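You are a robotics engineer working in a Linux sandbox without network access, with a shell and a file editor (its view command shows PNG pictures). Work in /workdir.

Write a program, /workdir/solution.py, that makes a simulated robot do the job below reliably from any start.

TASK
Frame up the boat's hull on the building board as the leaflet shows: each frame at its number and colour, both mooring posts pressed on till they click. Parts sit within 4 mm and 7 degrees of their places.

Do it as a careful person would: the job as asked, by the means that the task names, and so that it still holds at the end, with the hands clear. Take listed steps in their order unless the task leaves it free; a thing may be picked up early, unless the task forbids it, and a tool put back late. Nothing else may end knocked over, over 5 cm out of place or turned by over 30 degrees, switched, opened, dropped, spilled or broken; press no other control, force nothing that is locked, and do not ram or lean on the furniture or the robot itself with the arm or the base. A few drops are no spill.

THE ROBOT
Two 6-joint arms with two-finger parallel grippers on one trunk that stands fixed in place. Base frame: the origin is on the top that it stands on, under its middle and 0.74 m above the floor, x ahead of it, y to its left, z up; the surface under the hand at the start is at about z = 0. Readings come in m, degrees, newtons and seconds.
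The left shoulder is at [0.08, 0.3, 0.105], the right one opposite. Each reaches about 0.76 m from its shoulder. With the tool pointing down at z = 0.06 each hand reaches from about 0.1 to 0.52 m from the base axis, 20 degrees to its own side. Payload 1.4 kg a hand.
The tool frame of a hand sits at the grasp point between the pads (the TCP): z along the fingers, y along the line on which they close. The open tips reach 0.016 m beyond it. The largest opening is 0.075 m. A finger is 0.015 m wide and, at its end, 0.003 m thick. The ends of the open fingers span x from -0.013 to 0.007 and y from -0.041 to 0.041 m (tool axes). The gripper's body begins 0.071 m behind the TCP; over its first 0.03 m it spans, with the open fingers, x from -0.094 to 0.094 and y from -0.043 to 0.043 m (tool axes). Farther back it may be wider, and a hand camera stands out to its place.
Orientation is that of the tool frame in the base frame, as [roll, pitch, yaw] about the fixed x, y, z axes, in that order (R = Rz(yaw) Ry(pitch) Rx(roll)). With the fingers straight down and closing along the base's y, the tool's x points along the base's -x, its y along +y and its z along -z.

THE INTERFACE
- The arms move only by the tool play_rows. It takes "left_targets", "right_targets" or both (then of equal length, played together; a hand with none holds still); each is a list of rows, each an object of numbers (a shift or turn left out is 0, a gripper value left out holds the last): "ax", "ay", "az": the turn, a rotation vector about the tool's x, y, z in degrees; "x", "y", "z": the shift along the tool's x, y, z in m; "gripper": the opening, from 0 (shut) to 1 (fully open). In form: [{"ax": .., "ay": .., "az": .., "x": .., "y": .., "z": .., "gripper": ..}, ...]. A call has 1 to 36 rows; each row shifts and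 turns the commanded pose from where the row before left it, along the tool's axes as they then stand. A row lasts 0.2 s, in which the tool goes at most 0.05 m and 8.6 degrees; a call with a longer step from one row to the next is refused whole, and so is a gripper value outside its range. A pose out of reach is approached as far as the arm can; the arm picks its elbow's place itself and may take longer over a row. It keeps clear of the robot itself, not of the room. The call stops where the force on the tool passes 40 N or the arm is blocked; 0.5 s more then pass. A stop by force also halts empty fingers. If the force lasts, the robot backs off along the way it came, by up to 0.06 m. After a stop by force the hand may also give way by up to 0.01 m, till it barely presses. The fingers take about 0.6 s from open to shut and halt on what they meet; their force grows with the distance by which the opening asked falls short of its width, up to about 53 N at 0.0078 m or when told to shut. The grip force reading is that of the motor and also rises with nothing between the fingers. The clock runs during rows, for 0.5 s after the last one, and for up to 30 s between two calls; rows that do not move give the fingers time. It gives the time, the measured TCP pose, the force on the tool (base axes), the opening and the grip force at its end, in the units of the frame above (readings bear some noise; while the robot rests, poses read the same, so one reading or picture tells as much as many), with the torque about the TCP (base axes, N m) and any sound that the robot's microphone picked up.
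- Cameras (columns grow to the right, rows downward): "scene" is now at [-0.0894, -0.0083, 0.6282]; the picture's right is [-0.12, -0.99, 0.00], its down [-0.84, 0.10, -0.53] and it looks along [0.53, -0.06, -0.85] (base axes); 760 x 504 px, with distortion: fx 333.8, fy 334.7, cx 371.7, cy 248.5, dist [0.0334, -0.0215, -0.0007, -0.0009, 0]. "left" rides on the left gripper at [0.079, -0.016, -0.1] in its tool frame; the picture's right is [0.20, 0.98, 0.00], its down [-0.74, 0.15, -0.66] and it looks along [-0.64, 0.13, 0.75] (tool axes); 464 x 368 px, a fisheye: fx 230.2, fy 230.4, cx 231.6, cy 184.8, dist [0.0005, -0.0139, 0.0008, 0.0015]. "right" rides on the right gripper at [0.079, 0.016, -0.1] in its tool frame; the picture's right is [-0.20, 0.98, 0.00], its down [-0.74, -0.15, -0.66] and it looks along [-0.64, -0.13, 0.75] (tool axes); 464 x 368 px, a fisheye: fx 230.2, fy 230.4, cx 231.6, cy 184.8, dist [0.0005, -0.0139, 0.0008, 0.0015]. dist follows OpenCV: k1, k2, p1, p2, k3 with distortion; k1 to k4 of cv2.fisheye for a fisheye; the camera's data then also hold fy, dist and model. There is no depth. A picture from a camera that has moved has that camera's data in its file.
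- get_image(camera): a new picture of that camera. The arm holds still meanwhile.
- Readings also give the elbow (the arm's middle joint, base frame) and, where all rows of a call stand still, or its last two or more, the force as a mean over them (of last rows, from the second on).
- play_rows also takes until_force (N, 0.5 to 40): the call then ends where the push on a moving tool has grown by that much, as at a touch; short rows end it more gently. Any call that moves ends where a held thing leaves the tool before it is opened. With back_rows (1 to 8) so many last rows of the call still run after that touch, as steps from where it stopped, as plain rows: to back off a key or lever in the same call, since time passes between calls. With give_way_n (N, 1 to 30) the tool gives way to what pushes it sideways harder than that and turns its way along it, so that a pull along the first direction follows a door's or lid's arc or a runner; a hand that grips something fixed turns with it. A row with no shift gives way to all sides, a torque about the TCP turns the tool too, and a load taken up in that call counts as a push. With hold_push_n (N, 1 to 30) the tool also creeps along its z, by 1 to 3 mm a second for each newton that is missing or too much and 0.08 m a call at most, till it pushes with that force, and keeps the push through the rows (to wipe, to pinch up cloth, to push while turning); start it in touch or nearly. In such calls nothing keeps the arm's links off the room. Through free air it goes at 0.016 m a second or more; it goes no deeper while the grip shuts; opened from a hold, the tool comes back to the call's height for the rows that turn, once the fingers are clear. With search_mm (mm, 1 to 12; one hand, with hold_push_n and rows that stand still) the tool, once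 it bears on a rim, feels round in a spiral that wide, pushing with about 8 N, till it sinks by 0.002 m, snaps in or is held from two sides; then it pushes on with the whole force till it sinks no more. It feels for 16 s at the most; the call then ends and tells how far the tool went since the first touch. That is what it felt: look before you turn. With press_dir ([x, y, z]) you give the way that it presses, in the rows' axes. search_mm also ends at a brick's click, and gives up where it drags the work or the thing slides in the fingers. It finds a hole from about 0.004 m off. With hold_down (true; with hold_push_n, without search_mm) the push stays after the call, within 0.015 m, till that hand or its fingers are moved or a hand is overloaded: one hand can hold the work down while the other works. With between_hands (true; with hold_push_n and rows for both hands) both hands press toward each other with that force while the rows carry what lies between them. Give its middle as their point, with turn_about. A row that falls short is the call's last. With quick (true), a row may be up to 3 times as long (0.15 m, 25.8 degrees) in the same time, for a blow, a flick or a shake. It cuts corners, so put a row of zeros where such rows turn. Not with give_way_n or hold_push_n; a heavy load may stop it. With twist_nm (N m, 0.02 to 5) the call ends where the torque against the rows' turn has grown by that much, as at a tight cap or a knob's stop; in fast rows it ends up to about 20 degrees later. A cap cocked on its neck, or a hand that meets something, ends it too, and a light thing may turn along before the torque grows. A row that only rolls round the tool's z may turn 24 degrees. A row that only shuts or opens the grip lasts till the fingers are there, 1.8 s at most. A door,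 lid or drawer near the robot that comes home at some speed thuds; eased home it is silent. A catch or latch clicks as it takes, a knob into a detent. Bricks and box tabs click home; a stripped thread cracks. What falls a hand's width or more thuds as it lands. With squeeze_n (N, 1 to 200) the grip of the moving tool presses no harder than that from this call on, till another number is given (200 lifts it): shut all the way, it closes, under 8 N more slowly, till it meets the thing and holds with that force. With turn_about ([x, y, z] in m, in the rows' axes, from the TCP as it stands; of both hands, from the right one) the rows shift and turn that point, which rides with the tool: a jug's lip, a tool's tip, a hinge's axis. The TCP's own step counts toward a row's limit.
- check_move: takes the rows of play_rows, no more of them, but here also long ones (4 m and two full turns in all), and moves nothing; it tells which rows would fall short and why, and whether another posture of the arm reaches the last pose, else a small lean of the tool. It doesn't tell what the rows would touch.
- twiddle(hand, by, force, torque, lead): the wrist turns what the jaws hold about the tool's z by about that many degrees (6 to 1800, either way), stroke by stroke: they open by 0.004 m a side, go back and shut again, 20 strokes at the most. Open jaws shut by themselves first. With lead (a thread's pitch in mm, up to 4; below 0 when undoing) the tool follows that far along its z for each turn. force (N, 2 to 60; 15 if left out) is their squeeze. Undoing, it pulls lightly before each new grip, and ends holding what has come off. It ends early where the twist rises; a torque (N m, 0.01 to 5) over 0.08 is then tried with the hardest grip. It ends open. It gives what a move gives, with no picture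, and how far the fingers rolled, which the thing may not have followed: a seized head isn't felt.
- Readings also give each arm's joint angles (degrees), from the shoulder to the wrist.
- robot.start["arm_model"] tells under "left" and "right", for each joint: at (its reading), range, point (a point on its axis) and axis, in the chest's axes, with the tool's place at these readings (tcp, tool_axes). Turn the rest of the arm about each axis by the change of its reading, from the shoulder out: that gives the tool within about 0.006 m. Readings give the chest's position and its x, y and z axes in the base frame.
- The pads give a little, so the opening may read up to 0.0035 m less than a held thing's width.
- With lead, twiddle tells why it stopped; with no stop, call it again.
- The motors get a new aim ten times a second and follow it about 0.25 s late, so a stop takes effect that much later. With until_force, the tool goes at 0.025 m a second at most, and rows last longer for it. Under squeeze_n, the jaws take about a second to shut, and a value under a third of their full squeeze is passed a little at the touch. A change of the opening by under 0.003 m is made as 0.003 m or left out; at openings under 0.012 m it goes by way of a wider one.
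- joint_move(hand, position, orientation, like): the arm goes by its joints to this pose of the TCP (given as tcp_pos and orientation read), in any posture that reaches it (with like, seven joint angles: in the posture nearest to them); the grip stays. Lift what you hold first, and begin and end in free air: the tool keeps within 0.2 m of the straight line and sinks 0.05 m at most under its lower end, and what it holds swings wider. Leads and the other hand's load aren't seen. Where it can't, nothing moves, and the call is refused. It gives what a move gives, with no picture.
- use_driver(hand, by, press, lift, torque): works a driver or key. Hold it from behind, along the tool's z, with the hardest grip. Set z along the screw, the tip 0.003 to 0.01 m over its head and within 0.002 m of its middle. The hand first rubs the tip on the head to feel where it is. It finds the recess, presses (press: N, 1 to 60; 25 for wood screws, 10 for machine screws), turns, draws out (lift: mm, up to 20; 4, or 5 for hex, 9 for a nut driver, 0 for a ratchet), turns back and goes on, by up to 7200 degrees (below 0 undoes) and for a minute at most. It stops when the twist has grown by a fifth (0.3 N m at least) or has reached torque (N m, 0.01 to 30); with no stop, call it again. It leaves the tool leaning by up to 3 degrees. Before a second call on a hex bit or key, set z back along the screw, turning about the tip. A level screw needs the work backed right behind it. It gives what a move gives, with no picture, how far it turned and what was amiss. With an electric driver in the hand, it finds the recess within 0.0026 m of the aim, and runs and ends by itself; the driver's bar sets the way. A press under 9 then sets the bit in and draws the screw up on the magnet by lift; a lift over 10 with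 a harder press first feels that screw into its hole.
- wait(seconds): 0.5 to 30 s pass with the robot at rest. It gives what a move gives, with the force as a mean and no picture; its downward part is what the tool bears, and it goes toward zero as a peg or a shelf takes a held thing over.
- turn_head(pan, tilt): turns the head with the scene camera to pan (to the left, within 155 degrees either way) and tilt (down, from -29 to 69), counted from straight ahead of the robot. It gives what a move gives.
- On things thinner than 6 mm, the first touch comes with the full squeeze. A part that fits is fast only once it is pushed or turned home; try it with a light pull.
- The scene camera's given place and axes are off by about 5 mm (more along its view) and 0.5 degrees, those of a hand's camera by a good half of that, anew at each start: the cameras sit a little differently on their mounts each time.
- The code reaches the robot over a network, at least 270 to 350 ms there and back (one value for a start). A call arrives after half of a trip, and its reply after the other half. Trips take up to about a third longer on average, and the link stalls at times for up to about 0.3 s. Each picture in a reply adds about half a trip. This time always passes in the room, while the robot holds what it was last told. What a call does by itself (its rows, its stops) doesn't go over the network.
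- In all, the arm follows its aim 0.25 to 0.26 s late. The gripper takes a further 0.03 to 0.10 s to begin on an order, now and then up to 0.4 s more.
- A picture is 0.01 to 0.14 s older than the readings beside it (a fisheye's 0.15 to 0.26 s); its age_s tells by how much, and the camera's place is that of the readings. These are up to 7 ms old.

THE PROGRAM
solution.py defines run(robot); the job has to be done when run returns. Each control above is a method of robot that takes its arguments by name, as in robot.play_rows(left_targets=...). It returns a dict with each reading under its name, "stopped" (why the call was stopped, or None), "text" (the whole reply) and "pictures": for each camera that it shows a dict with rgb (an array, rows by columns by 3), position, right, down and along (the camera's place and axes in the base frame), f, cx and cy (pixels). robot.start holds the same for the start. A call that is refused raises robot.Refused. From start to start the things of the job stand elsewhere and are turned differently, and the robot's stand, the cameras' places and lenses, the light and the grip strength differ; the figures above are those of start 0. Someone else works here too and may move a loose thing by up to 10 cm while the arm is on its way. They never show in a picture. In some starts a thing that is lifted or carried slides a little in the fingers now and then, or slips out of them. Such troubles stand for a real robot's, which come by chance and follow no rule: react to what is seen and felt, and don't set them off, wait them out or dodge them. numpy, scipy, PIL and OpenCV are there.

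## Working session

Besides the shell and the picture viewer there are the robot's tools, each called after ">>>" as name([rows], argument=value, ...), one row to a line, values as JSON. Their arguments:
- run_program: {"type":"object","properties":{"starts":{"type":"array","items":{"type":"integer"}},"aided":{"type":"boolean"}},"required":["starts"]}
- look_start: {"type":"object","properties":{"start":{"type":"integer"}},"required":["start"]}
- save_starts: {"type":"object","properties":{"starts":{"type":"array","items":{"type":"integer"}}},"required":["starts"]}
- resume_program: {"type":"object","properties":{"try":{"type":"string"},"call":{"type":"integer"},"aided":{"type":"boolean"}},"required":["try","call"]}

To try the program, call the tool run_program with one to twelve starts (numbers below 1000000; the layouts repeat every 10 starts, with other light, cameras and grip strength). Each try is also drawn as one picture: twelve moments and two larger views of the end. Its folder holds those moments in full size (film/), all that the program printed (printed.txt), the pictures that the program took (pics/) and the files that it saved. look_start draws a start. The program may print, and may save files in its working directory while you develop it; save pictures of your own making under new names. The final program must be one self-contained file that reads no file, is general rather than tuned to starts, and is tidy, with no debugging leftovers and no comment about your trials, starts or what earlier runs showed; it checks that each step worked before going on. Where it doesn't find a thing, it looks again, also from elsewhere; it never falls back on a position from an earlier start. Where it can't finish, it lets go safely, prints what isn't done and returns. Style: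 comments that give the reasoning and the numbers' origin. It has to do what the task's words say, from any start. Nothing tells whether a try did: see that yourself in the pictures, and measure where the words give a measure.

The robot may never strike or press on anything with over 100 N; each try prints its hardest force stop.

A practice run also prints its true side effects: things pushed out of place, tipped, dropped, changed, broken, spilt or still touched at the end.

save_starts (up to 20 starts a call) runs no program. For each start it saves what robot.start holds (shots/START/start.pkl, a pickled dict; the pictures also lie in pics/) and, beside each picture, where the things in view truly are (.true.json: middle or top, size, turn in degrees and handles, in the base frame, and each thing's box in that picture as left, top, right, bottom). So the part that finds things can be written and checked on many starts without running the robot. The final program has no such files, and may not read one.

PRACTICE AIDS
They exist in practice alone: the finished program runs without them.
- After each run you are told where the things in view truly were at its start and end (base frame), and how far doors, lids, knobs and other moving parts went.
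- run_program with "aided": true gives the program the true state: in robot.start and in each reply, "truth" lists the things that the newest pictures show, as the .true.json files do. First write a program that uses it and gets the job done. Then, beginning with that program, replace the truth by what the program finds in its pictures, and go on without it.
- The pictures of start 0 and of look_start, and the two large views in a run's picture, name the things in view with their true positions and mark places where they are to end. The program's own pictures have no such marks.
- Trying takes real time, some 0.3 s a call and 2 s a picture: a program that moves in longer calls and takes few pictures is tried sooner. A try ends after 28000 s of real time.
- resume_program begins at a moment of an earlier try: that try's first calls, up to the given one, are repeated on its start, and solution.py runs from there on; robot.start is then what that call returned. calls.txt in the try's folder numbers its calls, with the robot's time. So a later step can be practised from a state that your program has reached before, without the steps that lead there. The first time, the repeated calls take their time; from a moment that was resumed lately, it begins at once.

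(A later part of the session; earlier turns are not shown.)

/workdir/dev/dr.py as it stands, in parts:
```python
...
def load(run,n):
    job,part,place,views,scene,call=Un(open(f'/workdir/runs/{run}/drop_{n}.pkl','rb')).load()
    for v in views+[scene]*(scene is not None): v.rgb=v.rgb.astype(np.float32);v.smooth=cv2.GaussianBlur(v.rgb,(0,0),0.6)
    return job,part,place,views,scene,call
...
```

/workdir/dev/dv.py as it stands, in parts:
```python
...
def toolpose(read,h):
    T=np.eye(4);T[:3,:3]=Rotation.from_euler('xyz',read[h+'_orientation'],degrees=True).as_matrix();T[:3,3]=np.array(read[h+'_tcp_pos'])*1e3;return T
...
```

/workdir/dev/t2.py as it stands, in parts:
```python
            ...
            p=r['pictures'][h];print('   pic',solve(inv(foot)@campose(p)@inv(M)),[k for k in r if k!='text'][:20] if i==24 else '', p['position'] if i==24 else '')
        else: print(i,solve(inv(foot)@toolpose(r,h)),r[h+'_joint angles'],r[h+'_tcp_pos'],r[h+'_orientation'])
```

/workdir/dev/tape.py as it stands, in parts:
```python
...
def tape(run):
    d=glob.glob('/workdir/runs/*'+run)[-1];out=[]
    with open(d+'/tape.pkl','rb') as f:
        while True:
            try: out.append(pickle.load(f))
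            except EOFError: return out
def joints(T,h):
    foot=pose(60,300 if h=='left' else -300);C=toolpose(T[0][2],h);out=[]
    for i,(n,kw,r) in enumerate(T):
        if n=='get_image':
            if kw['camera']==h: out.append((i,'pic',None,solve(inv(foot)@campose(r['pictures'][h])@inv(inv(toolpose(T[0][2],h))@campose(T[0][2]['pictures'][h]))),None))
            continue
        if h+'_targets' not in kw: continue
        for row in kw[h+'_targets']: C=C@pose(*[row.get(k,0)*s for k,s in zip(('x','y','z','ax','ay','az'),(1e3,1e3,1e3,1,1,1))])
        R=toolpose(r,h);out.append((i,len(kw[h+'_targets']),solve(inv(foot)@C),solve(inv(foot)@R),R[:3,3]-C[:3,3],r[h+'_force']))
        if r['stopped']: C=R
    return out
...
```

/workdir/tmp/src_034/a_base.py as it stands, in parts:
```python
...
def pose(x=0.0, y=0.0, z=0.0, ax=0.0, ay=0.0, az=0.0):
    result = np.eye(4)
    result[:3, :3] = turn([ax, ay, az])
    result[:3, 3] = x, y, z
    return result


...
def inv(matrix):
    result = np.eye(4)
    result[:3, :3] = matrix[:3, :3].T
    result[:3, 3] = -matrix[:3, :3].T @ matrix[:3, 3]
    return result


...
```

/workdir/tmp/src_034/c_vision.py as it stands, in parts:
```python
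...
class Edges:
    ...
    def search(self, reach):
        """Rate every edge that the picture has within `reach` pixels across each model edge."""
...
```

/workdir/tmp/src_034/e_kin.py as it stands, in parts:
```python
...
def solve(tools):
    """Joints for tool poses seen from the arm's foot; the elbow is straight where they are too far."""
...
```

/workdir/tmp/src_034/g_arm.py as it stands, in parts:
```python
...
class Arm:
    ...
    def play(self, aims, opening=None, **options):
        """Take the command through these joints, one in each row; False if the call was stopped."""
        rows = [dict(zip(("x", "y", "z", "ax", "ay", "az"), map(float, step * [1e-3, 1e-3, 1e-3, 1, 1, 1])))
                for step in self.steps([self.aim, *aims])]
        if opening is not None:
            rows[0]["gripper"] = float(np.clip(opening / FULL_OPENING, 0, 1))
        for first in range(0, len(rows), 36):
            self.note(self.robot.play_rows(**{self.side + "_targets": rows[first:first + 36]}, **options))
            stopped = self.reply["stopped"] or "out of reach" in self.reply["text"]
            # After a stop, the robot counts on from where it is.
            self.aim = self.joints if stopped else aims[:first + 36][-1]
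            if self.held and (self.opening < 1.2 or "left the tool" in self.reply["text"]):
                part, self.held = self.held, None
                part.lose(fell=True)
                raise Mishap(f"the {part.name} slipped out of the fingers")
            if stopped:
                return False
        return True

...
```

View /workdir/tmp/a.png

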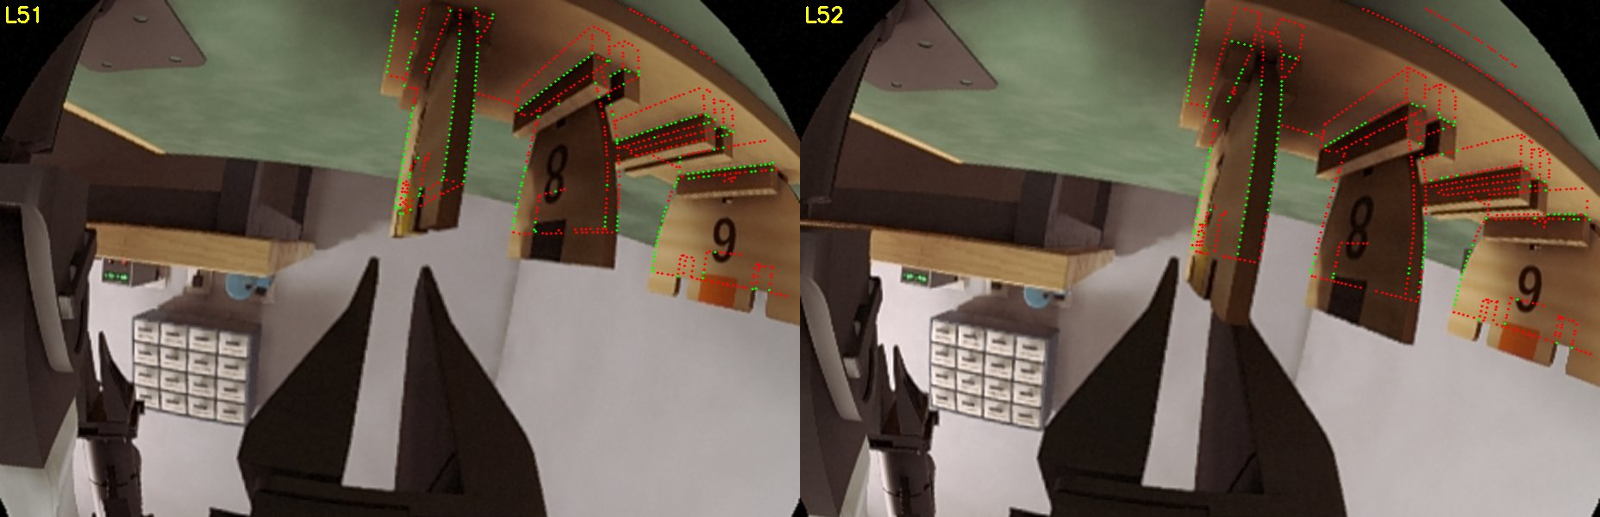

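```bash
cd /workdir && cat src/e_kin.py; cat > dev/jt.py <<'E'
# jt.py RUN side from to : commanded vs measured joints
from tape import *
d=glob.glob('/workdir/runs/*'+sys.argv[1])[-1];h=sys.argv[2];a,b=map(int,sys.argv[3:5]);foot=pose(60,300 if h=='left' else -300)
C=None
with open(d+'/tape.pkl','rb') as f:
  for i in range(b+1):
    n,kw,r=pickle.load(f)
    if i==0:C=toolpose(r,h)
    if h+'_targets' not in kw: continue
    Q=[]
    for row in kw[h+'_targets']:
        C=C@pose(*[row.get(k,0)*s for k,s in zip(('x','y','z','ax','ay','az'),(1e3,1e3,1e3,1,1,1))])
        if i>=a:Q.append(solve(inv(foot)@C))
    R=toolpose(r,h);bad=r['stopped'] or 'out of reach' in r['text']
    if i>=a:
        print(i,len(Q),'cmd',Q[-1].round().astype(int),'ik',solve(inv(foot)@R).round().astype(int),'read',np.round(r[h+'_joint angles']).astype(int),[l[l.find('row'):][:110] for l in r['text'].split('\n') if 'out of reach' in l or 'stopped' in l])
        if bad and len(sys.argv)>5: print('    rows',[list(q.round().astype(int).tolist()) for q in Q[:12]])
    if bad:C=R
E
cd dev; python3 jt.py 035_start69 left 1146 1151 1; python3 jt.py 035_start69 left 1404 1420 1 | head -14
```

```text
# ---------------------------------------------------------------- the arms' geometry
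# Link sizes are from robot.start["arm_model"].  The joints are pan, shoulder, elbow
# (0 when straight), wrist pitch, wrist side and roll.  All of this works on stacks of poses.

UPPER_ARM, FOREARM, WRIST = 264.0, 252.24, 74.0
SHOULDER, GRASP_POINT = np.array([20.0, 0.0, 105.0]), np.array([44.0, 0.0, 166.3])
JOINT_LOW = np.array([-148, -88, 10, -74, -88, -118.0])
JOINT_HIGH = np.array([148, 118, 161, 101.7, 88, 118.0])
DOWN = pose(ay=180)


def spin(axis, angles):
    angles = np.asarray(angles, float) * DEG
    i, j = (axis + 1) % 3, (axis + 2) % 3
    result = np.tile(np.eye(4), angles.shape + (1, 1))
    result[..., i, i] = result[..., j, j] = np.cos(angles)
    result[..., j, i], result[..., i, j] = np.sin(angles), -np.sin(angles)
    return result


def pointing(heading, pitch):
    """The tool's turn with the camera opposite `heading`, and the fingers `pitch` ahead of down."""
    return spin(2, heading) @ spin(1, -np.asarray(pitch, float)) @ DOWN


def links(joints):
    """Frames of the shoulder, elbow, wrist, wrist's side joint and tool, seen from the arm's foot."""
    q = np.moveaxis(np.asarray(joints, float), -1, 0)
    shoulder = spin(2, q[0]) @ pose(*SHOULDER) @ spin(1, q[1])
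    elbow = shoulder @ pose(z=UPPER_ARM) @ spin(1, q[2])
    wrist = elbow @ pose(z=FOREARM) @ spin(1, q[3])
    side = wrist @ pose(z=WRIST) @ DOWN @ spin(0, q[4])
    return shoulder, elbow, wrist, side, side @ spin(2, q[5]) @ DOWN @ pose(*GRASP_POINT)


def solve(tools):
    """Joints for tool poses seen from the arm's foot; the elbow is straight where they are too far."""
    centre = tools[..., :3, 3] - tools[..., :3, :3] @ GRASP_POINT
    pan = np.arctan2(centre[..., 1], centre[..., 0]) / DEG
    rest = spin(2, -pan) @ tools @ DOWN
    lean = np.arctan2(rest[..., 0, 2], rest[..., 2, 2]) + np.pi
    out = np.hypot(centre[..., 0], centre[..., 1]) - SHOULDER[0] - WRIST * np.sin(lean)
    up = centre[..., 2] - SHOULDER[2] - WRIST * np.cos(lean)
    elbow = np.arccos(np.clip((out ** 2 + up ** 2 - UPPER_ARM ** 2 - FOREARM ** 2) / (2 * UPPER_ARM * FOREARM), -1, 1))
    shoulder = np.arctan2(out, up) - np.arctan2(FOREARM * np.sin(elbow), UPPER_ARM + FOREARM * np.cos(elbow))
    return np.stack([pan * DEG, shoulder, elbow, lean - shoulder - elbow, np.arcsin(np.clip(-rest[..., 1, 2], -1, 1)),
                     np.arctan2(rest[..., 1, 0], rest[..., 1, 1])], -1) / DEG


def leeway(joints):
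    """Degrees to the nearest joint limit."""
    return np.minimum(joints - JOINT_LOW, JOINT_HIGH - joints).min(-1)


1146 7 cmd [17 42 35 86 24 45] ik [17 44 28 88 23 44] read [-17  44   0  42  75 113  44] []
1148 6 cmd [31 52 15 88 -1  0] ik [30 57  6 95  1  5] read [-30  57   0  19  82  91   5] ["row 5 (row 5: the arm can't take that pose from this posture; short by 0.011 m and 4.0 degrees)"]
    rows [[19, 44, 31, 86, 19, 36], [22, 46, 27, 87, 14, 27], [25, 48, 23, 87, 9, 18], [28, 50, 19, 88, 4, 9], [31, 52, 15, 88, -1, 0], [31, 52, 15, 88, -1, 0]]
1150 2 cmd [30 57  6 95  1  5] ik [30 57  4 95  1  5] read [-30  57   0  18  82  91   5] []
1151 6 cmd [ 30  54   0 102   1   5] ik [30 52  3 99  1  5] read [-30  52   0  17  85  91   5] []
1406 9 cmd [50  0 75 95  0  0] ik [51  0 75 94 -2 -2] read [-51   0   0  89  80  88  -2] []
1407 13 cmd [-30  -6  94  97  -2  -4] ik [-30  -8  96  96  -1  -4] read [ 30  -8   0 110  82  89  -4] []
1409 20 cmd [-23 -29 109  93 -18 -51] ik [-11 -62 104  96 -19 -43] read [ 11 -62   0 118  82  70 -44] ['row 10 (row 10: joint 4 at its end (1 is at the shoulder); short by 0.014 m and 7.0 degrees)']
    rows [[-29, -10, 97, 96, -5, -11], [-28, -13, 99, 96, -7, -18], [-27, -17, 101, 95, -9, -25], [-27, -25, 101, 95, -10, -26], [-27, -32, 101, 95, -10, -27], [-26, -39, 102, 95, -10, -28], [-26, -47, 102, 95, -11, -29], [-26, -54, 102, 95, -11, -30], [-26, -61, 103, 95, -12, -32], [155, -42, 107, 164, 13, 144], [155, -38, 109, 162, 15, 139], [157, -37, 111, 161, 17, 132]]
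1411 2 cmd [-11 -62 104  96 -19 -43] ik [ -9 -62 104  97 -22 -46] read [ 10 -62   0 118  83  69 -45] []
1412 8 cmd [-114  -45   85  132   45   44] ik [-20 -58  96 100 -11 -42] read [ 14 -57   0 109  87  75 -46] ['row 5 (row 5: joint 4 at its end (1 is at the shoulder); short by 0.008 m and 2.0 degrees)']
    rows [[-31, -61, 102, 96, -5, -30], [-51, -59, 99, 99, 10, -17], [-68, -58, 97, 103, 22, -5], [-84, -54, 94, 110, 32, 10], [-96, -51, 91, 117, 39, 22], [-106, -48, 88, 125, 43, 34], [-114, -45, 85, 132, 45, 44], [-114, -45, 85, 132, 45, 44]]
1413 9 cmd [-30  -6  94  97  -2  -4] ik [-29  -6  95  97  -2  -5] read [ 29  -6   0 109  84  88  -5] []
1415 20 cmd [-23 -29 109  93 -18 -51] ik [-23 -30 109  94 -17 -51] read [ 23 -30   0 123  80  73 -51] []
1417 28 cmd [-35 -30 109  92  12  41] ik [157 -26 113 159  17 130] read [ 23 -88   0 121  79  73 -50] ['row 9 (row 9: joint 2 at its end (1 is at the shoulder); short by 0.011 m and 7.0 degrees)']
    rows [[-23, -37, 109, 93, -18, -51], [-23, -44, 109, 93, -18, -51], [-23, -51, 109, 93, -18, -51], [-23, -59, 109, 93, -18, -51], [-23, -66, 109, 93, -18, -51], [157, -40, 112, 160, 18, 129], [157, -33, 113, 159, 18, 129], [157, -26, 114, 158, 18, 129], [156, -22, 115, 158, 16, 136], [155, -22, 115, 158, 13, 144], [154, -22, 115, 158, 11, 151], [153, -23, 115, 158, 9, 158]]
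1419 2 cmd [157 -26 113 159  17 130] ik [157 -26 113 158  17 129] read [ 23 -88   0 121  80  73 -51] []
1420 6 cmd [167 -20 100 164  26 123] ik [166 -21 103 162  25 124] read [ 14 -81   0 111  87  65 -56] ['row 5 (row 5: joint 4 at its end (1 is at the shoulder); short by 0.009 m and 0.0 degrees)']
    rows [[159, -25, 111, 160, 19, 128], [162, -24, 108, 161, 21, 127], [164, -23, 106, 162, 23, 126], [166, -21, 103, 163, 25, 124], [167, -20, 100, 164, 26, 123], [167, -20, 100, 164, 26, 123]]
```

```bash
cd /workdir && for s in 61 64 66; do echo == $s; grep "out of reach" runs/035_start$s/log.txt | head -3 | sed 's/TEXT .*approached as far as the arm can://' | cut -c1-130; done; cd dev; c=$(grep -m1 "out of reach" ../runs/035_start61/log.txt | cut -d' ' -f2 | tr -d '#'); python3 jt.py 035_start61 left $((c-2)) $((c+3)) 1 | cut -c1-420;  c=$(grep -m1 "out of reach" ../runs/035_start64/log.txt | cut -d' ' -f2 | tr -d '#'); python3 jt.py 035_start64 right $((c-2)) $((c+3)) 1| cut -c1-420; cd ..; ./ev.sh 035_start60
```

```text
== 61
451 #231 L102    row 5 (row 5: joint 4 at its end (1 is at the shoulder); short by 0.004 m and 0.0 degrees)']
1440 #690 L338    row 21 (row 21: joint 4 at its end (1 is at the shoulder); short by 0.012 m and 1.0 degrees)']
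2980 #1359 L739    row 4 (row 4: joint 4 at its end (1 is at the shoulder); short by 0.011 m and 1.0 degrees)', 'stops so far: 1']
== 64
721 #355 L155    row 14 (row 14: joint 4 at its end (1 is at the shoulder); short by 0.013 m and 7.0 degrees)']
723 #357 L155    row 1 (row 1: joint 4 at its end (1 is at the shoulder); short by 0.005 m and 0.0 degrees)']
724 #358 L155    row 1 (row 1: joint 4 at its end (1 is at the shoulder); short by 0.009 m and 6.0 degrees)']
== 66
165 #83 L48    row 7 (row 7: joint 4 at its end (1 is at the shoulder); short by 0.006 m and 0.0 degrees)']
1442 #663 L308    row 9 (row 9: the arm can't take that pose from this posture; short by 0.009 m and 3.0 degrees)"]
2154 #1088 L682    row 19 (row 19: the arm would meet the robot's body; short by 0.003 m and 1.0 degrees)"]
353 21 cmd [ 26   1 143 -53  53 -86] ik [ 26  -2 144 -49  53 -85] read [ 26  -2   0 158 -63  37  85] []
355 23 cmd [ 37  95   2 174  46  94] ik [ 33  36  49 100  49  37] read [ 33  36   0  63  87  42 -36] ['row 14 (row 14: joint 4 at its end (1 is at the shoulder); short by 0.013 m and 7.0 degrees)']
    rows [[27, 2, 137, -42, 53, -78], [27, 4, 130, -31, 53, -69], [28, 6, 122, -19, 52, -59], [28, 8, 114, -6, 52, -49], [29, 10, 106, 6, 51, -39], [30, 13, 98, 19, 51, -29], [30, 15, 91, 31, 51, -19], [31, 18, 83, 44, 50, -9], [31, 22, 75, 56, 50, 1], [32, 27, 67, 69, 50, 11], [32, 29, 60, 80, 49, 20], [33, 34, 53, 92, 49, 29]]
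357 7 cmd [ 33  40  31 115  49  37] ik [ 33  36  49 101  48  37] read [ 33  36   0  62  87  42 -37] ['row 1 (row 1: joint 4 at its end (1 is at the shoulder); short by 0.005 m and 0.0 degrees)']
    rows [[33, 37, 47, 102, 49, 37], [33, 37, 44, 105, 49, 37], [33, 38, 41, 107, 49, 37], [33, 38, 38, 109, 49, 37], [33, 39, 35, 112, 49, 37], [33, 40, 31, 115, 49, 37], [33, 40, 31, 115, 49, 37]]
358 11 cmd [ 37  95   2 174  46  94] ik [ 33  36  49 101  49  37] read [ 33  36   0  63  87  42 -37] ['row 1 (row 1: joint 4 at its end (1 is at the shoulder); short by 0.009 m and 6.0 degrees)']
    rows [[34, 42, 42, 111, 48, 45], [34, 47, 36, 121, 48, 53], [35, 52, 29, 131, 48, 60], [35, 58, 24, 140, 47, 67], [35, 65, 19, 148, 47, 74], [36, 72, 13, 156, 47, 80], [36, 78, 7, 165, 46, 87], [37, 84, 2, 174, 46, 94], [37, 89, 2, 174, 46, 94], [37, 95, 2, 174, 46, 94], [37, 95, 2, 174, 46, 94]]
151#80L39 frame 8 right home 20 $3 DROP16 slip
194#101L49 HUNT frame 8 4 0.96 [417 -331 2.2] 89 T 416 -334 2 90
194#101L49 frame 8 right stop 90 $33 ok
233#117L53 frame 8 right home 60 $13
254#126L56 ! fingers did not close on frame 8 as they should
259#129L56 frame 8 right home 60 $15
263#131L57 ! frame 8 is not where it was seen
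302#150L64 HUNT frame 8 4 0.97 [282 17 2.6] 89 T 279 15 2 90
302#150L64 frame 8 right stop 90 $35 ok
344#166L68 frame 8 right home 60 $13
362#173L70 ! fingers did not close on frame 8 as they should
366#176L70 frame 8 right home 60 $17
370#178L71 ! frame 8 is not where it was seen
406#196L78 HUNT frame 8 4 0.99 [342 117 2.4] 90 T 338 116 2 90
406#196L78 frame 8 right home 60 $19
442#207L81 ! fingers did not close on frame 8 as they should
442#207L81 ABANDON ['frame 8']
446#210L81 frame 1 left home 35 $4 ok
701#352L135 frame 6 right home 15 $1 DROP3 slip
736#370L142 HUNT frame 6 4 0.95 [366 -404 40] 0.25 T 367 -405 40 0
736#370L142 frame 6 right home 20 $1 ok
792#399L152 frame 7 right home 20 $1 DROP16 slip
831#420L162 HUNT frame 7 4 0.36 [576 -108 30] 0.92 T 439 -111 54 0
873#435L168 HUNT frame 7 4 0.97 [346 -110 2.5] 90 T 344 -113 2 90
899#443L173 HUNT frame 7 4 0.96 [346 -110 2.5] 90 T 344 -113 2 90
925#452L178 HUNT frame 7 4 0.96 [346 -110 2.5] 90 T 344 -113 2 90
951#461L183 HUNT frame 7 4 0.98 [346 -110 2.5] 90 T 344 -113 2 90
978#470L188 HUNT frame 7 4 0.97 [346 -110 2.5] 90 T 344 -113 2 90
1004#479L193 HUNT frame 7 4 0.97 [347 -110 2.5] 90 T 344 -113 2 90
1030#488L198 HUNT frame 7 4 0.97 [346 -110 2.5] 90 T 344 -113 2 90
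1056#497L203 HUNT frame 7 4 0.98 [346 -110 2.5] 90 T 344 -113 2 90
1056#497L203 ABANDON ['frame 8', 'frame 7']
1056#498L203 ballast saddle right home 15 $3 DROP12 slip
1110#521L214 HUNT ballast saddle 4 0.94 [483 -443 12] 0.88 T 485 -443 12 0
1110#521L214 ballast saddle right home 15 $3 ok
1524#744L315 afterdeck left home 25 $0 DROP16 slip
1578#771L326 HUNT afterdeck 4 0.26 [552 65 102] 107 T 437 99 103 13
1618#786L331 HUNT afterdeck 4 0.29 [580 38 43] 119 T 437 99 103 13
1637#794L336 HUNT afterdeck 4 0.45 [456 497 8.9] 164 T 437 99 103 13
1658#802L341 HUNT afterdeck 4 0.36 [443 105 106] 3.70 T 437 99 103 13
1697#817L346 HUNT afterdeck 4 0.27 [604 56 7.0] 1.20 T 437 99 103 13
1716#825L351 HUNT afterdeck 4 0.47 [453 496 11] 161 T 437 99 103 13
1736#833L356 HUNT afterdeck 4 0.59 [443 99 101] 7.49 T 437 99 103 13
1736#833L356 afterdeck left home 25 $0 ok
1829#875L379 first post left home 25 $2 DROP9 slip
1865#896L389 HUNT first post 4 0.00 [324 248 10] 0.00 T 
1905#911L394 HUNT first post 4 0.34 [407 577 9.3] 89 T 
1921#915L397 HUNT first post 2 0.94 [736 312 9.0] 90 T 
1921#915L397 second post left home 25 $2 DROP4 slip
1992#938L405 HUNT second post 4 0.82 [437 423 10] 0.29 T 
1992#938L405 second post left home 40 $3
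2059#965L427 SLID 0.56 25 (0.79,28) [1.8 -0.1 -2.3 0.0 0.7 -0.0]
2252#1049L512 SLID 0.44 36 (0.68,34) [-1.4 0.1 1.5 -0.0 8.6 -0.0]
2257#1053L517 SLID 0.50 36 (0.65,31) [0.7 0.0 -0.8 0.0 -2.3 -0.1]
2381#1107L572 SLID 0.36 36 (0.58,31) [0.04 -0.12 0.21 0.04 0.65 -0.01]
2408#1119L585 SLID 0.46 35 (0.61,36) [-0.1 0.0 -0.3 0.0 2.8 -0.1]
2467#1145L612 SLID 0.39 36 (0.55,38) [0.2 -0.1 -1.2 0.1 4.0 -0.1]
2481#1152L619 ! second post does not go in
2549#1196L634 ! second post is not where it was seen
2567#1207L639 HUNT second post 4 0.86 [469 118 97] 0.75 T 
2567#1207L639 second post left home 30 $4
2677#1252L677 SLID 0.67 24 (0.90,21) [0.1 0.1 1.1 -0.1 -3.1 0.0]
2685#1256L681 SLID 0.68 25 (0.87,23) [-0.9 0.0 1.6 -0.0 -0.8 0.0]
2822#1314L736 SLID 0.77 22 (1.00,23) [-0.7 0.1 3.8 0.0 -6.9 -0.0]
2856#1334L745 ! second post is not where it was seen
2874#1345L750 HUNT second post 4 0.97 [429 120 99] 178 T 
2874#1345L750 second post left stop 100 $17 ok
2933#1363L756 second post left home 55 $7
2976#1382L770 SLID 0.41 34 (0.63,30) [-0.4 0.0 0.9 -0.0 -2.5 0.0] ok
2989#1393L772 first post left stop 140 $42
3026#1400L778 HUNT first post 2 0.92 [736 307 4.2] 89 T 
3055#1405L781 HUNT first post 2 0.88 [741 309 1.4] 81 T 
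3083#1410L784 HUNT first post 2 0.87 [731 310 9.0] 90 T 
3112#1415L788 HUNT first post 2 0.88 [732 310 8.9] 90 T 
3141#1420L793 HUNT first post 2 0.88 [731 310 8.9] 90 T 
3170#1425L796 HUNT first post 2 0.91 [732 310 9.0] 90 T 
3199#1430L800 HUNT first post 2 0.89 [740 309 2.7] 80 T 
3199#1430L800 ABANDON ['frame 8', 'frame 7', 'first post']
```

```bash
cd /workdir && f(){ ./ev.sh $1 $2 $3 | grep -v SLID | python3 -c "
import sys,re
seen=set();low=0
for l in sys.stdin:
    l=l.rstrip();m=re.search(r'HUNT (.*) \d ([0-9.]+) \[ ?(-?[0-9.]+) +(-?[0-9.]+)',l)
    key=(m[1],float(m[2])>.55,*((round(float(m[3])/25),round(float(m[4])/25)) if float(m[2])>.55 else ())) if m else (l.split(' ',1)[1] if '!' in l else l)
    if key in seen: continue
    if 'DROP' in l: seen=set()
    seen.add(key);print(re.sub(r'#\d+','',l).replace(' as they should','').replace('ballast ',''))
"; }; for s in 61 64; do echo == $s; f 035_start$s; done
```

```text
== 61
303L63 frame 3 left home 35 $2
358L76 frame 1 left home 35 $5 ok
417L99 frame 8 right home 20 $3 DROP14 slip
462L109 HUNT frame 8 4 0.30 [614 -81 29] 0.47 T 484 -262 26 72
660L163 frame 4 right home 35 $1 ok
777L184 frame 7 right home 25 $1 DROP16 slip
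816L194 HUNT frame 7 4 0.55 [362 -125 19] 92 T 489 -20 54 0
857L201 HUNT frame 7 4 0.90 [363 -121 15] 77 T 357 -126 15 77
857L201 frame 7 left air 90 $32
904L205 frame 7 right home 35 $3 ok
1078L241 HUNT frame 8 4 0.34 [593 -102 69] 32 T 489 -100 54 0
1266L295 ! frame 8 is nowhere to be seen
2892L722 ABANDON ['frame 8']
2901L722 servo bed right home 40 $18 ok
2963L736 saddle right home 30 $7
2973L739 ! saddle is not where it was seen
2988L739 saddle right home 30 $6 ok
3160L783 second stringer right home 40 $3 DROP13 slip
3197L793 HUNT second stringer 4 0.61 [476 53 96] 25 T 463 -2 78 3
3197L793 second stringer left stop 30 $25
3241L796 ! fingers did not close on second stringer
3246L796 second stringer left home 45 $5
3749L1096 ! second stringer does not go in
4252L1394 ! left arm was stopped on its way (None)
4264L1394 ABANDON ['frame 8', 'second stringer']
4293L1394 ABANDON ['frame 8', 'second stringer', 'afterdeck', 'foredeck']
4322L1394 ABANDON ['frame 8', 'second stringer', 'afterdeck', 'foredeck', 'first post', 'second post']
== 64
234L58 frame 8 right home 20 $8 DROP3 slip
278L67 HUNT frame 8 3 0.93 [304 -327 23] 90 T 299 -333 23 90
278L67 frame 8 right home 70 $3 ok
387L92 frame 3 right home 45 $5 DROP7 slip
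438L102 HUNT frame 3 4 0.86 [345 -323 23] 90 T 333 -331 23 90
438L102 frame 4 right home 40 $2 ok
546L121 frame 5 right home 35 $1 DROP12 slip
588L131 HUNT frame 5 4 0.92 [294 -127 37] 20 T 285 -136 37 20
588L131 frame 5 right home 35 $2 ok
644L141 frame 7 right home 25 $1 DROP3 slip
683L151 HUNT frame 7 3 0.96 [272 -172 23] 89 T 266 -183 23 90
683L151 frame 7 right air 90 $24
721L155 ! right arm was stopped on its way (None)
739L155 ABANDON ['frame 7']
783L155 ABANDON ['frame 7', 'frame 3']
785L155 servo bed right home 45 $12
793L157 ! servo bed is not where it was seen
828L168 HUNT servo bed 4 0.00 [391 -472 199] 102 T 356 -451 16 0
862L178 HUNT servo bed 4 0.59 [374 504 -15] 53 T 356 -451 16 0
862L178 servo bed left stop 40 $32
902L180 servo bed right stop 5 $14
980L202 servo bed left stop 5 $19
1024L204 servo bed right stop 5 $14
1101L227 servo bed left stop 10 $17
1146L229 servo bed right stop 5 $14
1224L252 servo bed left home 35 $15
1248L254 ABANDON ['frame 7', 'frame 3', 'servo bed']
1254L254 motor bed right stop 15 $23
1265L256 ! motor bed is not where it was seen
1296L267 HUNT motor bed 4 0.14 [242 -489 16] 179 T 301 -508 16 0
1328L278 HUNT motor bed 3 0.94 [298 -507 15] 0.39 T 301 -508 16 0
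1328L278 motor bed right stop 15 $31
1357L280 motor bed right stop 5 $25
1432L304 motor bed right stop 15 $34
1464L306 motor bed right stop 5 $21
1572L341 motor bed right stop 15 $31
1605L343 motor bed right stop 5 $25
1716L377 motor bed right stop 15 $29
1740L379 ABANDON ['frame 7', 'frame 3', 'servo bed', 'motor bed']
1743L379 saddle right home 35 $8
1750L382 ! saddle is not where it was seen
1763L382 saddle right home 35 $9
1792L385 saddle right home 35 $9
1822L388 saddle right home 35 $9
1843L390 saddle right home 30 $12
1859L392 saddle right home 35 $8
1877L394 ABANDON ['frame 7', 'frame 3', 'servo bed', 'motor bed', 'saddle']
1880L394 first stringer right home 30 $0 ok
2026L436 foredeck right home 30 $1 DROP7 slip
2073L443 HUNT foredeck 4 0.98 [611 -260 7.4] 0.39 T 601 -270 8 0
2073L443 afterdeck left home 20 $0 ok
2231L479 first post left home 25 $2 DROP16 slip
2281L490 HUNT first post 4 0.00 [556 145 28] nan T
2306L490 first post left home 30 $2
2518L568 ! first post is not where it was seen
2534L573 HUNT first post 4 0.71 [479 169 98] 1.30 T
2534L573 first post left home 25 $3
3456L884 ! first post does not go in
4262L1199 ! first post does not go in ok
4276L1200 first post left home 25 $1
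4366L1229 first post left stop 100 $17
4417L1234 first post left stop 100 $16
4451L1235 ABANDON ['frame 7', 'frame 3', 'servo bed', 'motor bed', 'saddle', 'first post']
4456L1235 second post left home 25 $3 ok
```

```bash
cd /workdir && cat > ev2.sh <<'E'
#!/bin/bash
/workdir/ev.sh $1 $2 $3 | grep -v SLID | python3 -c "
import sys,re
seen=set();low=0
for l in sys.stdin:
    l=l.rstrip();m=re.search(r'HUNT (.*) \d ([0-9.]+) \[ ?(-?[0-9.]+) +(-?[0-9.]+)',l)
    key=(m[1],float(m[2])>.55,*((round(float(m[3])/25),round(float(m[4])/25)) if float(m[2])>.55 else ())) if m else (l.split(' ',1)[1] if '!' in l else l)
    if key in seen: continue
    if 'DROP' in l: seen=set()
    seen.add(key);print(re.sub(r'#\d+','',l).replace(' as they should','').replace('ballast ',''))
"
E
chmod +x ev2.sh; for s in 66 68; do echo == $s; ./ev2.sh 035_start$s; done; ./ev2.sh 035_start69 2500
```

```text
== 66
65L14 keel right home 15 $0
203L61 frame 5 left home 50 $4
263L72 frame 1 left home 35 $6 DROP13 slip
315L82 HUNT frame 1 4 0.92 [366 -135 15] 71 T 367 -134 15 70
315L82 frame 1 right air 90 $23
358L86 frame 1 left home 20 $17 ok
541L119 frame 7 right home 15 $1 DROP11 slip
580L129 HUNT frame 7 3 0.60 [224 -305 10] 91 T 230 -306 13 112
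580L129 frame 3 right home 25 $1 DROP14 slip
638L140 HUNT frame 3 4 0.39 [572 -116 25] 40 T 439 -190 54 0
678L146 HUNT frame 3 4 0.85 [366 -263 18] 96 T 369 -262 18 98
678L146 frame 3 right air 90 $25
713L149 frame 3 left home 35 $3 ok
846L174 frame 7 right stop 90 $28
864L177 ! fingers met something on way to frame 7
869L177 frame 4 right home 20 $1 ok
936L193 HUNT frame 7 3 0.97 [224 -305 13] 111 T 230 -306 13 112
1094L238 ABANDON ['frame 7']
1094L238 saddle right home 15 $3 ok
1160L252 servo bed right home 25 $2 DROP9 slip
1200L263 HUNT servo bed 4 0.99 [381 -471 15] 0.83 T 388 -466 16 0
1200L263 servo bed right home 25 $2 ok
1342L293 second stringer right home 30 $0 DROP15 slip
1389L304 HUNT second stringer 3 0.21 [-23 -27 76] 11 T 150 59 23 0
1412L304 second stringer left stop 10 $31
1442L308 ! left arm was stopped on its way (None) ok
1457L309 second stringer left home 20 $2
1849L529 ! second stringer does not go in ok
2134L682 second stringer right home 30 $7
2154L682 ! right arm was stopped on its way (None)
2158L682 second stringer right home 30 $7
2234L701 ! second stringer is not where it was seen
2234L701 ABANDON ['frame 7', 'second stringer']
2239L701 first stringer left home 15 $0 DROP7 slip
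2301L711 HUNT first stringer 4 0.92 [176 47 17] 17 T 176 46 16 83
2301L711 first stringer left home 40 $3 ok
2446L753 foredeck right home 25 $0 DROP14 slip
2500L763 HUNT foredeck 4 0.35 [556 -236 24] 29 T 433 -201 105 7
2745L805 afterdeck left home 25 $0 DROP9 slip
2792L813 HUNT afterdeck 4 0.93 [378 194 21] 14 T 378 196 20 16
2792L813 afterdeck left home 25 $0 ok
3199L953 ! afterdeck does not sit right
3205L953 afterdeck left home 20 $0 ok
3256L966 afterdeck left home 25 $0 ok
3312L984 afterdeck left home 25 $0 ok
3372L1004 afterdeck left home 20 $0 ok
3428L1021 afterdeck left home 20 $0
3791L1154 ! afterdeck does not go in
3791L1154 ABANDON ['frame 7', 'second stringer', 'afterdeck'] ok
3844L1165 foredeck right home 30 $0
3857L1166 ! foredeck is not where it was seen
3894L1170 HUNT foredeck 4 0.85 [347 -176 18] 15 T 350 -174 18 17
4015L1188 ABANDON ['frame 7', 'second stringer', 'afterdeck', 'foredeck']
4015L1188 second post left home 30 $3 DROP7 slip
4071L1196 HUNT second post 4 0.96 [504 276 9.1] 90 T
4071L1196 second post left stop 100 $18 ok
4203L1225 first post left home 25 $1 DROP11 slip
4248L1236 HUNT first post 4 1.00 [559 266 8.6] 90 T
4248L1236 first post left stop 110 $21
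4274L1238 first post left stop 70 $23 ok
== 68
352L64 frame 5 left home 25 $1 DROP9 slip
391L74 HUNT frame 5 4 0.93 [198 8.5 18] 92 T 195 13 19 92
391L74 frame 5 right air 90 $22
434L77 frame 5 left home 40 $4 ok
550L104 frame 7 left home 20 $1 DROP10 slip
588L114 HUNT frame 7 4 0.96 [309 8.8 35] 56 T 304 13 35 57
588L114 frame 7 right home 35 $1 ok
662L128 saddle right stop 0 $10 DROP5 slip
701L139 HUNT saddle 4 0.95 [445 -313 12] 0.59 T 441 -307 12 0
701L139 saddle right stop 0 $10 ok
1025L203 first stringer left home 25 $0 DROP13 slip
1066L213 HUNT first stringer 4 0.90 [417 206 87] 93 T 411 211 87 87
1066L213 first stringer right stop 10 $24
1100L214 ! first stringer is not where it was seen
1133L218 first stringer left home 20 $4
1532L455 ! first stringer does not go in
1959L720 ! first stringer does not go in ok
1974L721 first stringer left home 30 $2
2590L933 ABANDON ['first stringer']
2590L933 second stringer left home 25 $0 DROP7 slip
2633L944 HUNT second stringer 3 0.98 [252 369 23] 0.69 T 246 374 23 0
2633L944 second stringer left home 25 $0 ok
2906L997 first post left home 25 $2 DROP8 slip
2948L1008 HUNT first post 4 0.97 [491 527 7.4] 88 T
2948L1008 first post left stop 100 $24 ok
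3000L1015 first post left home 50 $6
3016L1020 ! fingers met something on way to first post
3020L1020 first post left home 50 $7
3040L1025 first post left home 50 $9
3064L1030 first post left home 50 $14
2513L667 HUNT frame 2 4 0.37 [504 540 11] 97 T 489 140 54 0
2521L667 ! left arm was stopped on its way (None)
2743L731 ! frame 2 is nowhere to be seen
2743L731 ABANDON ['frame 2']
2754L731 servo bed right home 40 $12 ok
2825L757 saddle right home 30 $4
2895L780 motor bed right home 35 $3 ok
3004L806 second stringer right home 30 $1 DROP3 slip
3048L810 ! left arm was stopped on its way (None)
3097L810 ABANDON ['frame 2', 'second stringer']
3100L810 foredeck right home 25 $0 ok
3258L874 afterdeck left home 25 $0
3273L874 afterdeck left home 25 $0
3279L874 afterdeck left home 25 $0
3287L874 afterdeck left home 25 $0
3294L874 afterdeck left home 25 $0
3301L874 afterdeck left home 25 $0
3308L874 afterdeck left home 25 $0
3315L874 afterdeck left home 25 $0
3318L874 ABANDON ['frame 2', 'second stringer', 'afterdeck']
3322L874 first post left home 25 $1
3328L874 first post left home 25 $1
3336L874 first post left home 25 $1
3342L874 first post left home 25 $1
3349L874 first post left home 25 $1
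3356L874 first post left home 25 $1
3363L874 first post left home 25 $1
3370L874 first post left home 25 $1
3373L874 ABANDON ['frame 2', 'second stringer', 'afterdeck', 'first post']
3377L874 second post left home 25 $1
3384L874 second post left home 25 $1
3391L874 second post left home 25 $1
3398L874 second post left home 25 $1
3405L874 second post left home 25 $1
3412L874 second post left home 25 $1
3419L874 second post left home 25 $1
3426L874 second post left home 25 $1
3430L874 ABANDON ['frame 2', 'second stringer', 'afterdeck', 'first post', 'second post']
```

```bash
cd /workdir && awk '$1>=194&&$1<=264' runs/035_start60/log.txt | grep -v " lag \|CHECKP\| hunt \|TRUTH" | cut -d' ' -f3- | sed 's/-0\.0\b/0/g; s/\b0\.0\b/0/g; s/  */ /g' | cut -c1-150; python3 dev/L.py 035_start60 3 50 52 53 54 56 57; sed -n 150,259p src/f_find.py
```

```text
L49 HUNT frame 8 4 0.96 [417.8 -331.9 2.2] 89.40
L49 PLAN frame 8 right stop 90 [-5.5 0 57.4] 33.85
L50 sight frame 8 0.76 (0.99,117) (0.99,117) [0 -4.6 0.6 -0.5 0 0] [0 -4.6 0.6 -0.5 0 0]
L51 sight frame 8 0.73 (0.96,148) (0.96,148) [0.00 0.44 -0.46 -0.26 -0.00 0.00] [0.00 0.44 -0.46 -0.26 -0.00 0.00]
L51 over [-2.2 -1.5 -1.1]
L52 sight frame 8 0.72 (0.98,152) (0.98,152) [0.00 0.01 -0.15 -0.02 -0.00 0.00] [0.00 0.01 -0.15 -0.02 -0.00 0.00]
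L52 over [-0.2 0.3 1.1]
L52 closed 64.50 off [1.2 -0.1 -0.5 0.3 0.1 0.2]
L53 sight frame 8 0.76 (0.99,121) (0.99,121) [-0.00 -0.38 0.04 0.43 -0.00 0.00] [-0.00 -0.38 0.04 0.43 -0.00 0.00]
L53 RESULT frame 8 [-0.00 -0.38 0.04 0.43 -0.00 0.00]
L53 PLAN frame 8 right home 60 [-5.5 0 57.5] 13.46
L54 sight frame 8 0.60 (0.99,124) (0.99,124) [0 0.6 1.9 0.5 0 0] [0 0.6 1.9 0.5 0 0]
L55 sight frame 8 0.57 (1.00,130) (1.00,130) [0 0 -1.0 0 0 0] [0 0 -1.0 0 0 0]
L55 over [3.6 1.9 -0.1]
L56 sight frame 8 0.59 (1.00,128) (1.00,128) [0.00 -0.12 -0.23 0.04 -0.00 0.00] [0.00 -0.12 -0.23 0.04 -0.00 0.00]
L56 over [1.7 0.2 -0.5]
L56 closed 0.00 off [-1.4 1.1 -2.3 -0.1 0.1 0]
L56 MISHAP the fingers did not close on the frame 8 as they should
L56 PLAN frame 8 right home 60 [5.5 0 57.5] 15.62
L57 sight frame 8 0.08 (0.59,114) (0.59,114) [0 6.9 -10.5 32.7 0 0] [0 6.9 -10.5 32.7 0 0]
L57 MISHAP the frame 8 is not where it was seen
        self.rng, self.last, self.layers = np.random.default_rng(0), part.world(), []
        self.near = [body for body in bodies if body.shape.distance(apply(inv(body.world()), [place]), np.array([120.0])) < 120]
        self.free = [view.node.parent for view in views]
        for root in dict.fromkeys(body.chain()[-1] for body in self.near):
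            if root.doubt is not None:
                root.expect(root.local, turned_doubt(root.local, on_table(4, 2.5)))
                self.free.append(root)
        if self.near:
            fit(views, self.near, bodies, self.free)
        self.points, self.areas, paints = skin(part.shape)
        own, self.paints = np.unique(paints, return_inverse=True)
        self.areas *= np.bincount(self.paints)[self.paints, None] ** -0.3  # small patches tell much
        for view in views:
            search = Search(view)
            depth, paint, _ = (column.reshape(search.taken.shape) for column in
                               cast(search.eye, search.rays.reshape(-1, 3), bodies + view.fingers))
            explained = np.max([search.maps[k] * cv2.dilate((paint == k).astype(np.uint8), np.ones((5, 5)))
                                for k in np.unique(paint)], 0)
            search.maps[PLY] = search.maps[[PLY, LIT_PLY]].max(0)
            self.layers.append((depth, np.log((search.maps[own] + 0.1) / (explained + 0.1))))
        # Heights of what the part may rest on, every 2 mm.
        grid, eye = np.insert(np.stack(np.indices((301, 301)), -1) * 2.0 - 300, 2, 0, -1), place * (1 - UP) + 1e4 * UP
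        rays = unit(grid.reshape(-1, 3) - 1e4 * UP)
        self.heights = (1e4 + cast(eye, rays, bodies)[0] * rays[:, 2]).reshape(301, 301).clip(0)

    def gain(self, poses):
        total = 0
        for view, (depth, gains) in zip(self.views, self.layers):
            seen = (inv(view.node.world()) @ poses).astype(np.float32)
            back = seen[:, :3, :3].transpose(0, 2, 1)
            points = self.points.astype(np.float32) @ back + seen[:, None, :3, 3]
            far = np.sqrt(np.einsum("nki,nki->nk", points, points))
            size = -np.einsum("nki,nki->nk", self.areas.astype(np.float32) @ back, points) / far
            x, y = np.moveaxis(np.rint(view.lens(points)).astype(int).clip(0, view.size - 1), -1, 0)
            total += (gains[self.paints, y, x] * size.clip(0) * (far < depth[y, x] + 3)).sum(1)
        return total

    def rested(self, poses):
        """The same poses, raised or lowered till the part rests on something."""
        points = self.points @ poses[:, :3, :3].transpose(0, 2, 1) + poses[:, None, :3, 3]
        x, y = np.moveaxis(np.rint((points - self.place)[..., :2] / 2 + 150).astype(int).clip(0, 300), -1, 0)
        poses[:, 2, 3] += (self.heights[x, y] - points[..., 2]).max(1)
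        return poses

    def scattered(self, poses, shifts, angles, level):
        """The poses, moved and turned at random about the part's middle; `level` ones only turn about the vertical."""
        turns = self.rng.normal(size=(len(poses), 3)) * angles * (UP if level else 1)
        middles = poses[:, :3, :3] @ self.part.middle + poses[:, :3, 3] + self.rng.normal(size=(len(poses), 3)) * shifts
        result = poses.copy()
        result[:, :3, :3] = Rotation.from_rotvec(turns, degrees=True).as_matrix() @ poses[:, :3, :3]
        result[:, :3, 3] = middles - result[:, :3, :3] @ self.part.middle
        return self.rested(result) if level else result

    def guesses(self, face, count=6000):
        """The two likeliest poses on a face, or on none: the best of many random ones climb by ever smaller steps."""
        part, level = self.part, face is not None
        start = pose(az=yaw_of(self.last)) @ face if level else self.last
        start = shifted(start, self.place - apply(start, part.middle))
        poses = self.scattered(np.tile(start, (count, 1, 1)), self.rng.uniform(8, 50, (count, 1)),
                               self.rng.choice([7, 40, 150], (count, 1)), level)
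        poses = poses if level else self.rested(poses)
        gains = np.concatenate([self.gain(some) for some in np.split(poses, 6)])
        for size, kept in zip(np.geomspace(8, 1, 16), np.geomspace(100 if level else 250, 20, 16).astype(int)):
            poses = poses[np.argsort(-gains)[:kept]]
            sizes = np.tile(np.linspace(0, size, 12), kept)[:, None]
            tries = self.scattered(np.repeat(poses, 12, 0), sizes, sizes * 70 / part.radius, level)
            table = self.gain(tries).reshape(kept, 12)
            poses, gains = tries.reshape(kept, 12, 4, 4)[np.arange(kept), table.argmax(1)], table.max(1)
        best, *others = poses[np.argsort(-gains)]
        return [best] + [other for other in others if part.distance_between(best, other) > 8][:1]

    def best(self):
        """Put the part where it shows best; returns the share of its edges that show there."""
        part, results, starts = self.part, [], [node.local for node in self.free]
        swing = 200 / part.radius
        # Most things that fall a short way stay upright.
        for odds, face in [(1, part.faces[0])] + [(0.85, face) for face in part.faces[1:]] + [(0.8, None)]:
            for node, start in zip(self.free, starts):
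                node.local = start
            for guess in self.guesses(face):
                for node, start in zip(self.free, starts):
                    node.local = start
                part.expect(guess, [3, 3, 3, swing, swing, swing] if face is None else turned_doubt(guess, [3, 3, 0.7, 1, 1, swing]))
                result = fit(self.views, [part] + self.near, self.bodies + [part], [part] + self.free, 7)
                share, count = result.support(part)
                results.append((odds * share ** 1.5 * self.gain(part.local[None])[0], share * (count > 30), [node.local for node in result.free]))
                log("      hunt", part.name, results[-1][0], share, count, apply(part.local, part.middle), np.arccos(part.local[2, 2]) / DEG)
        _, share, poses = max(results, key=lambda result: result[0])
        for node, found in zip([part] + self.free, poses):
            node.local = found
        return share

    def bearer(self):
        """What the part rests on or leans against, or None if it lies on the bare table; it is then set level."""
        part = self.part
        points = apply(part.local, part.shape.points)
        for body in self.near:
            if body.shape.distance(apply(inv(body.world()), points), np.full(len(points), 3.0)).min() < 3:
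                return body.chain()[-1]
        axis = max([*part.local[:3, :3].T, *-part.local[:3, :3].T], key=lambda axis: axis[2])
        if axis[2] > 0.9992:  # within 2.3 degrees
            part.local = pose(*part.centre(), *np.cross(axis, UP) / DEG) @ shifted(part.local, -part.centre())
        part.local = shifted(part.local, -UP * apply(part.local, part.shape.points)[:, 2].min())
        return None


def turned_doubt(local, spreads):
    """The doubt of a node, given its six standard deviations along the room's axes."""
    axes = block_diag(local[:3, :3], local[:3, :3])
    return axes.T @ np.diag(np.square(spreads)) @ axes
```

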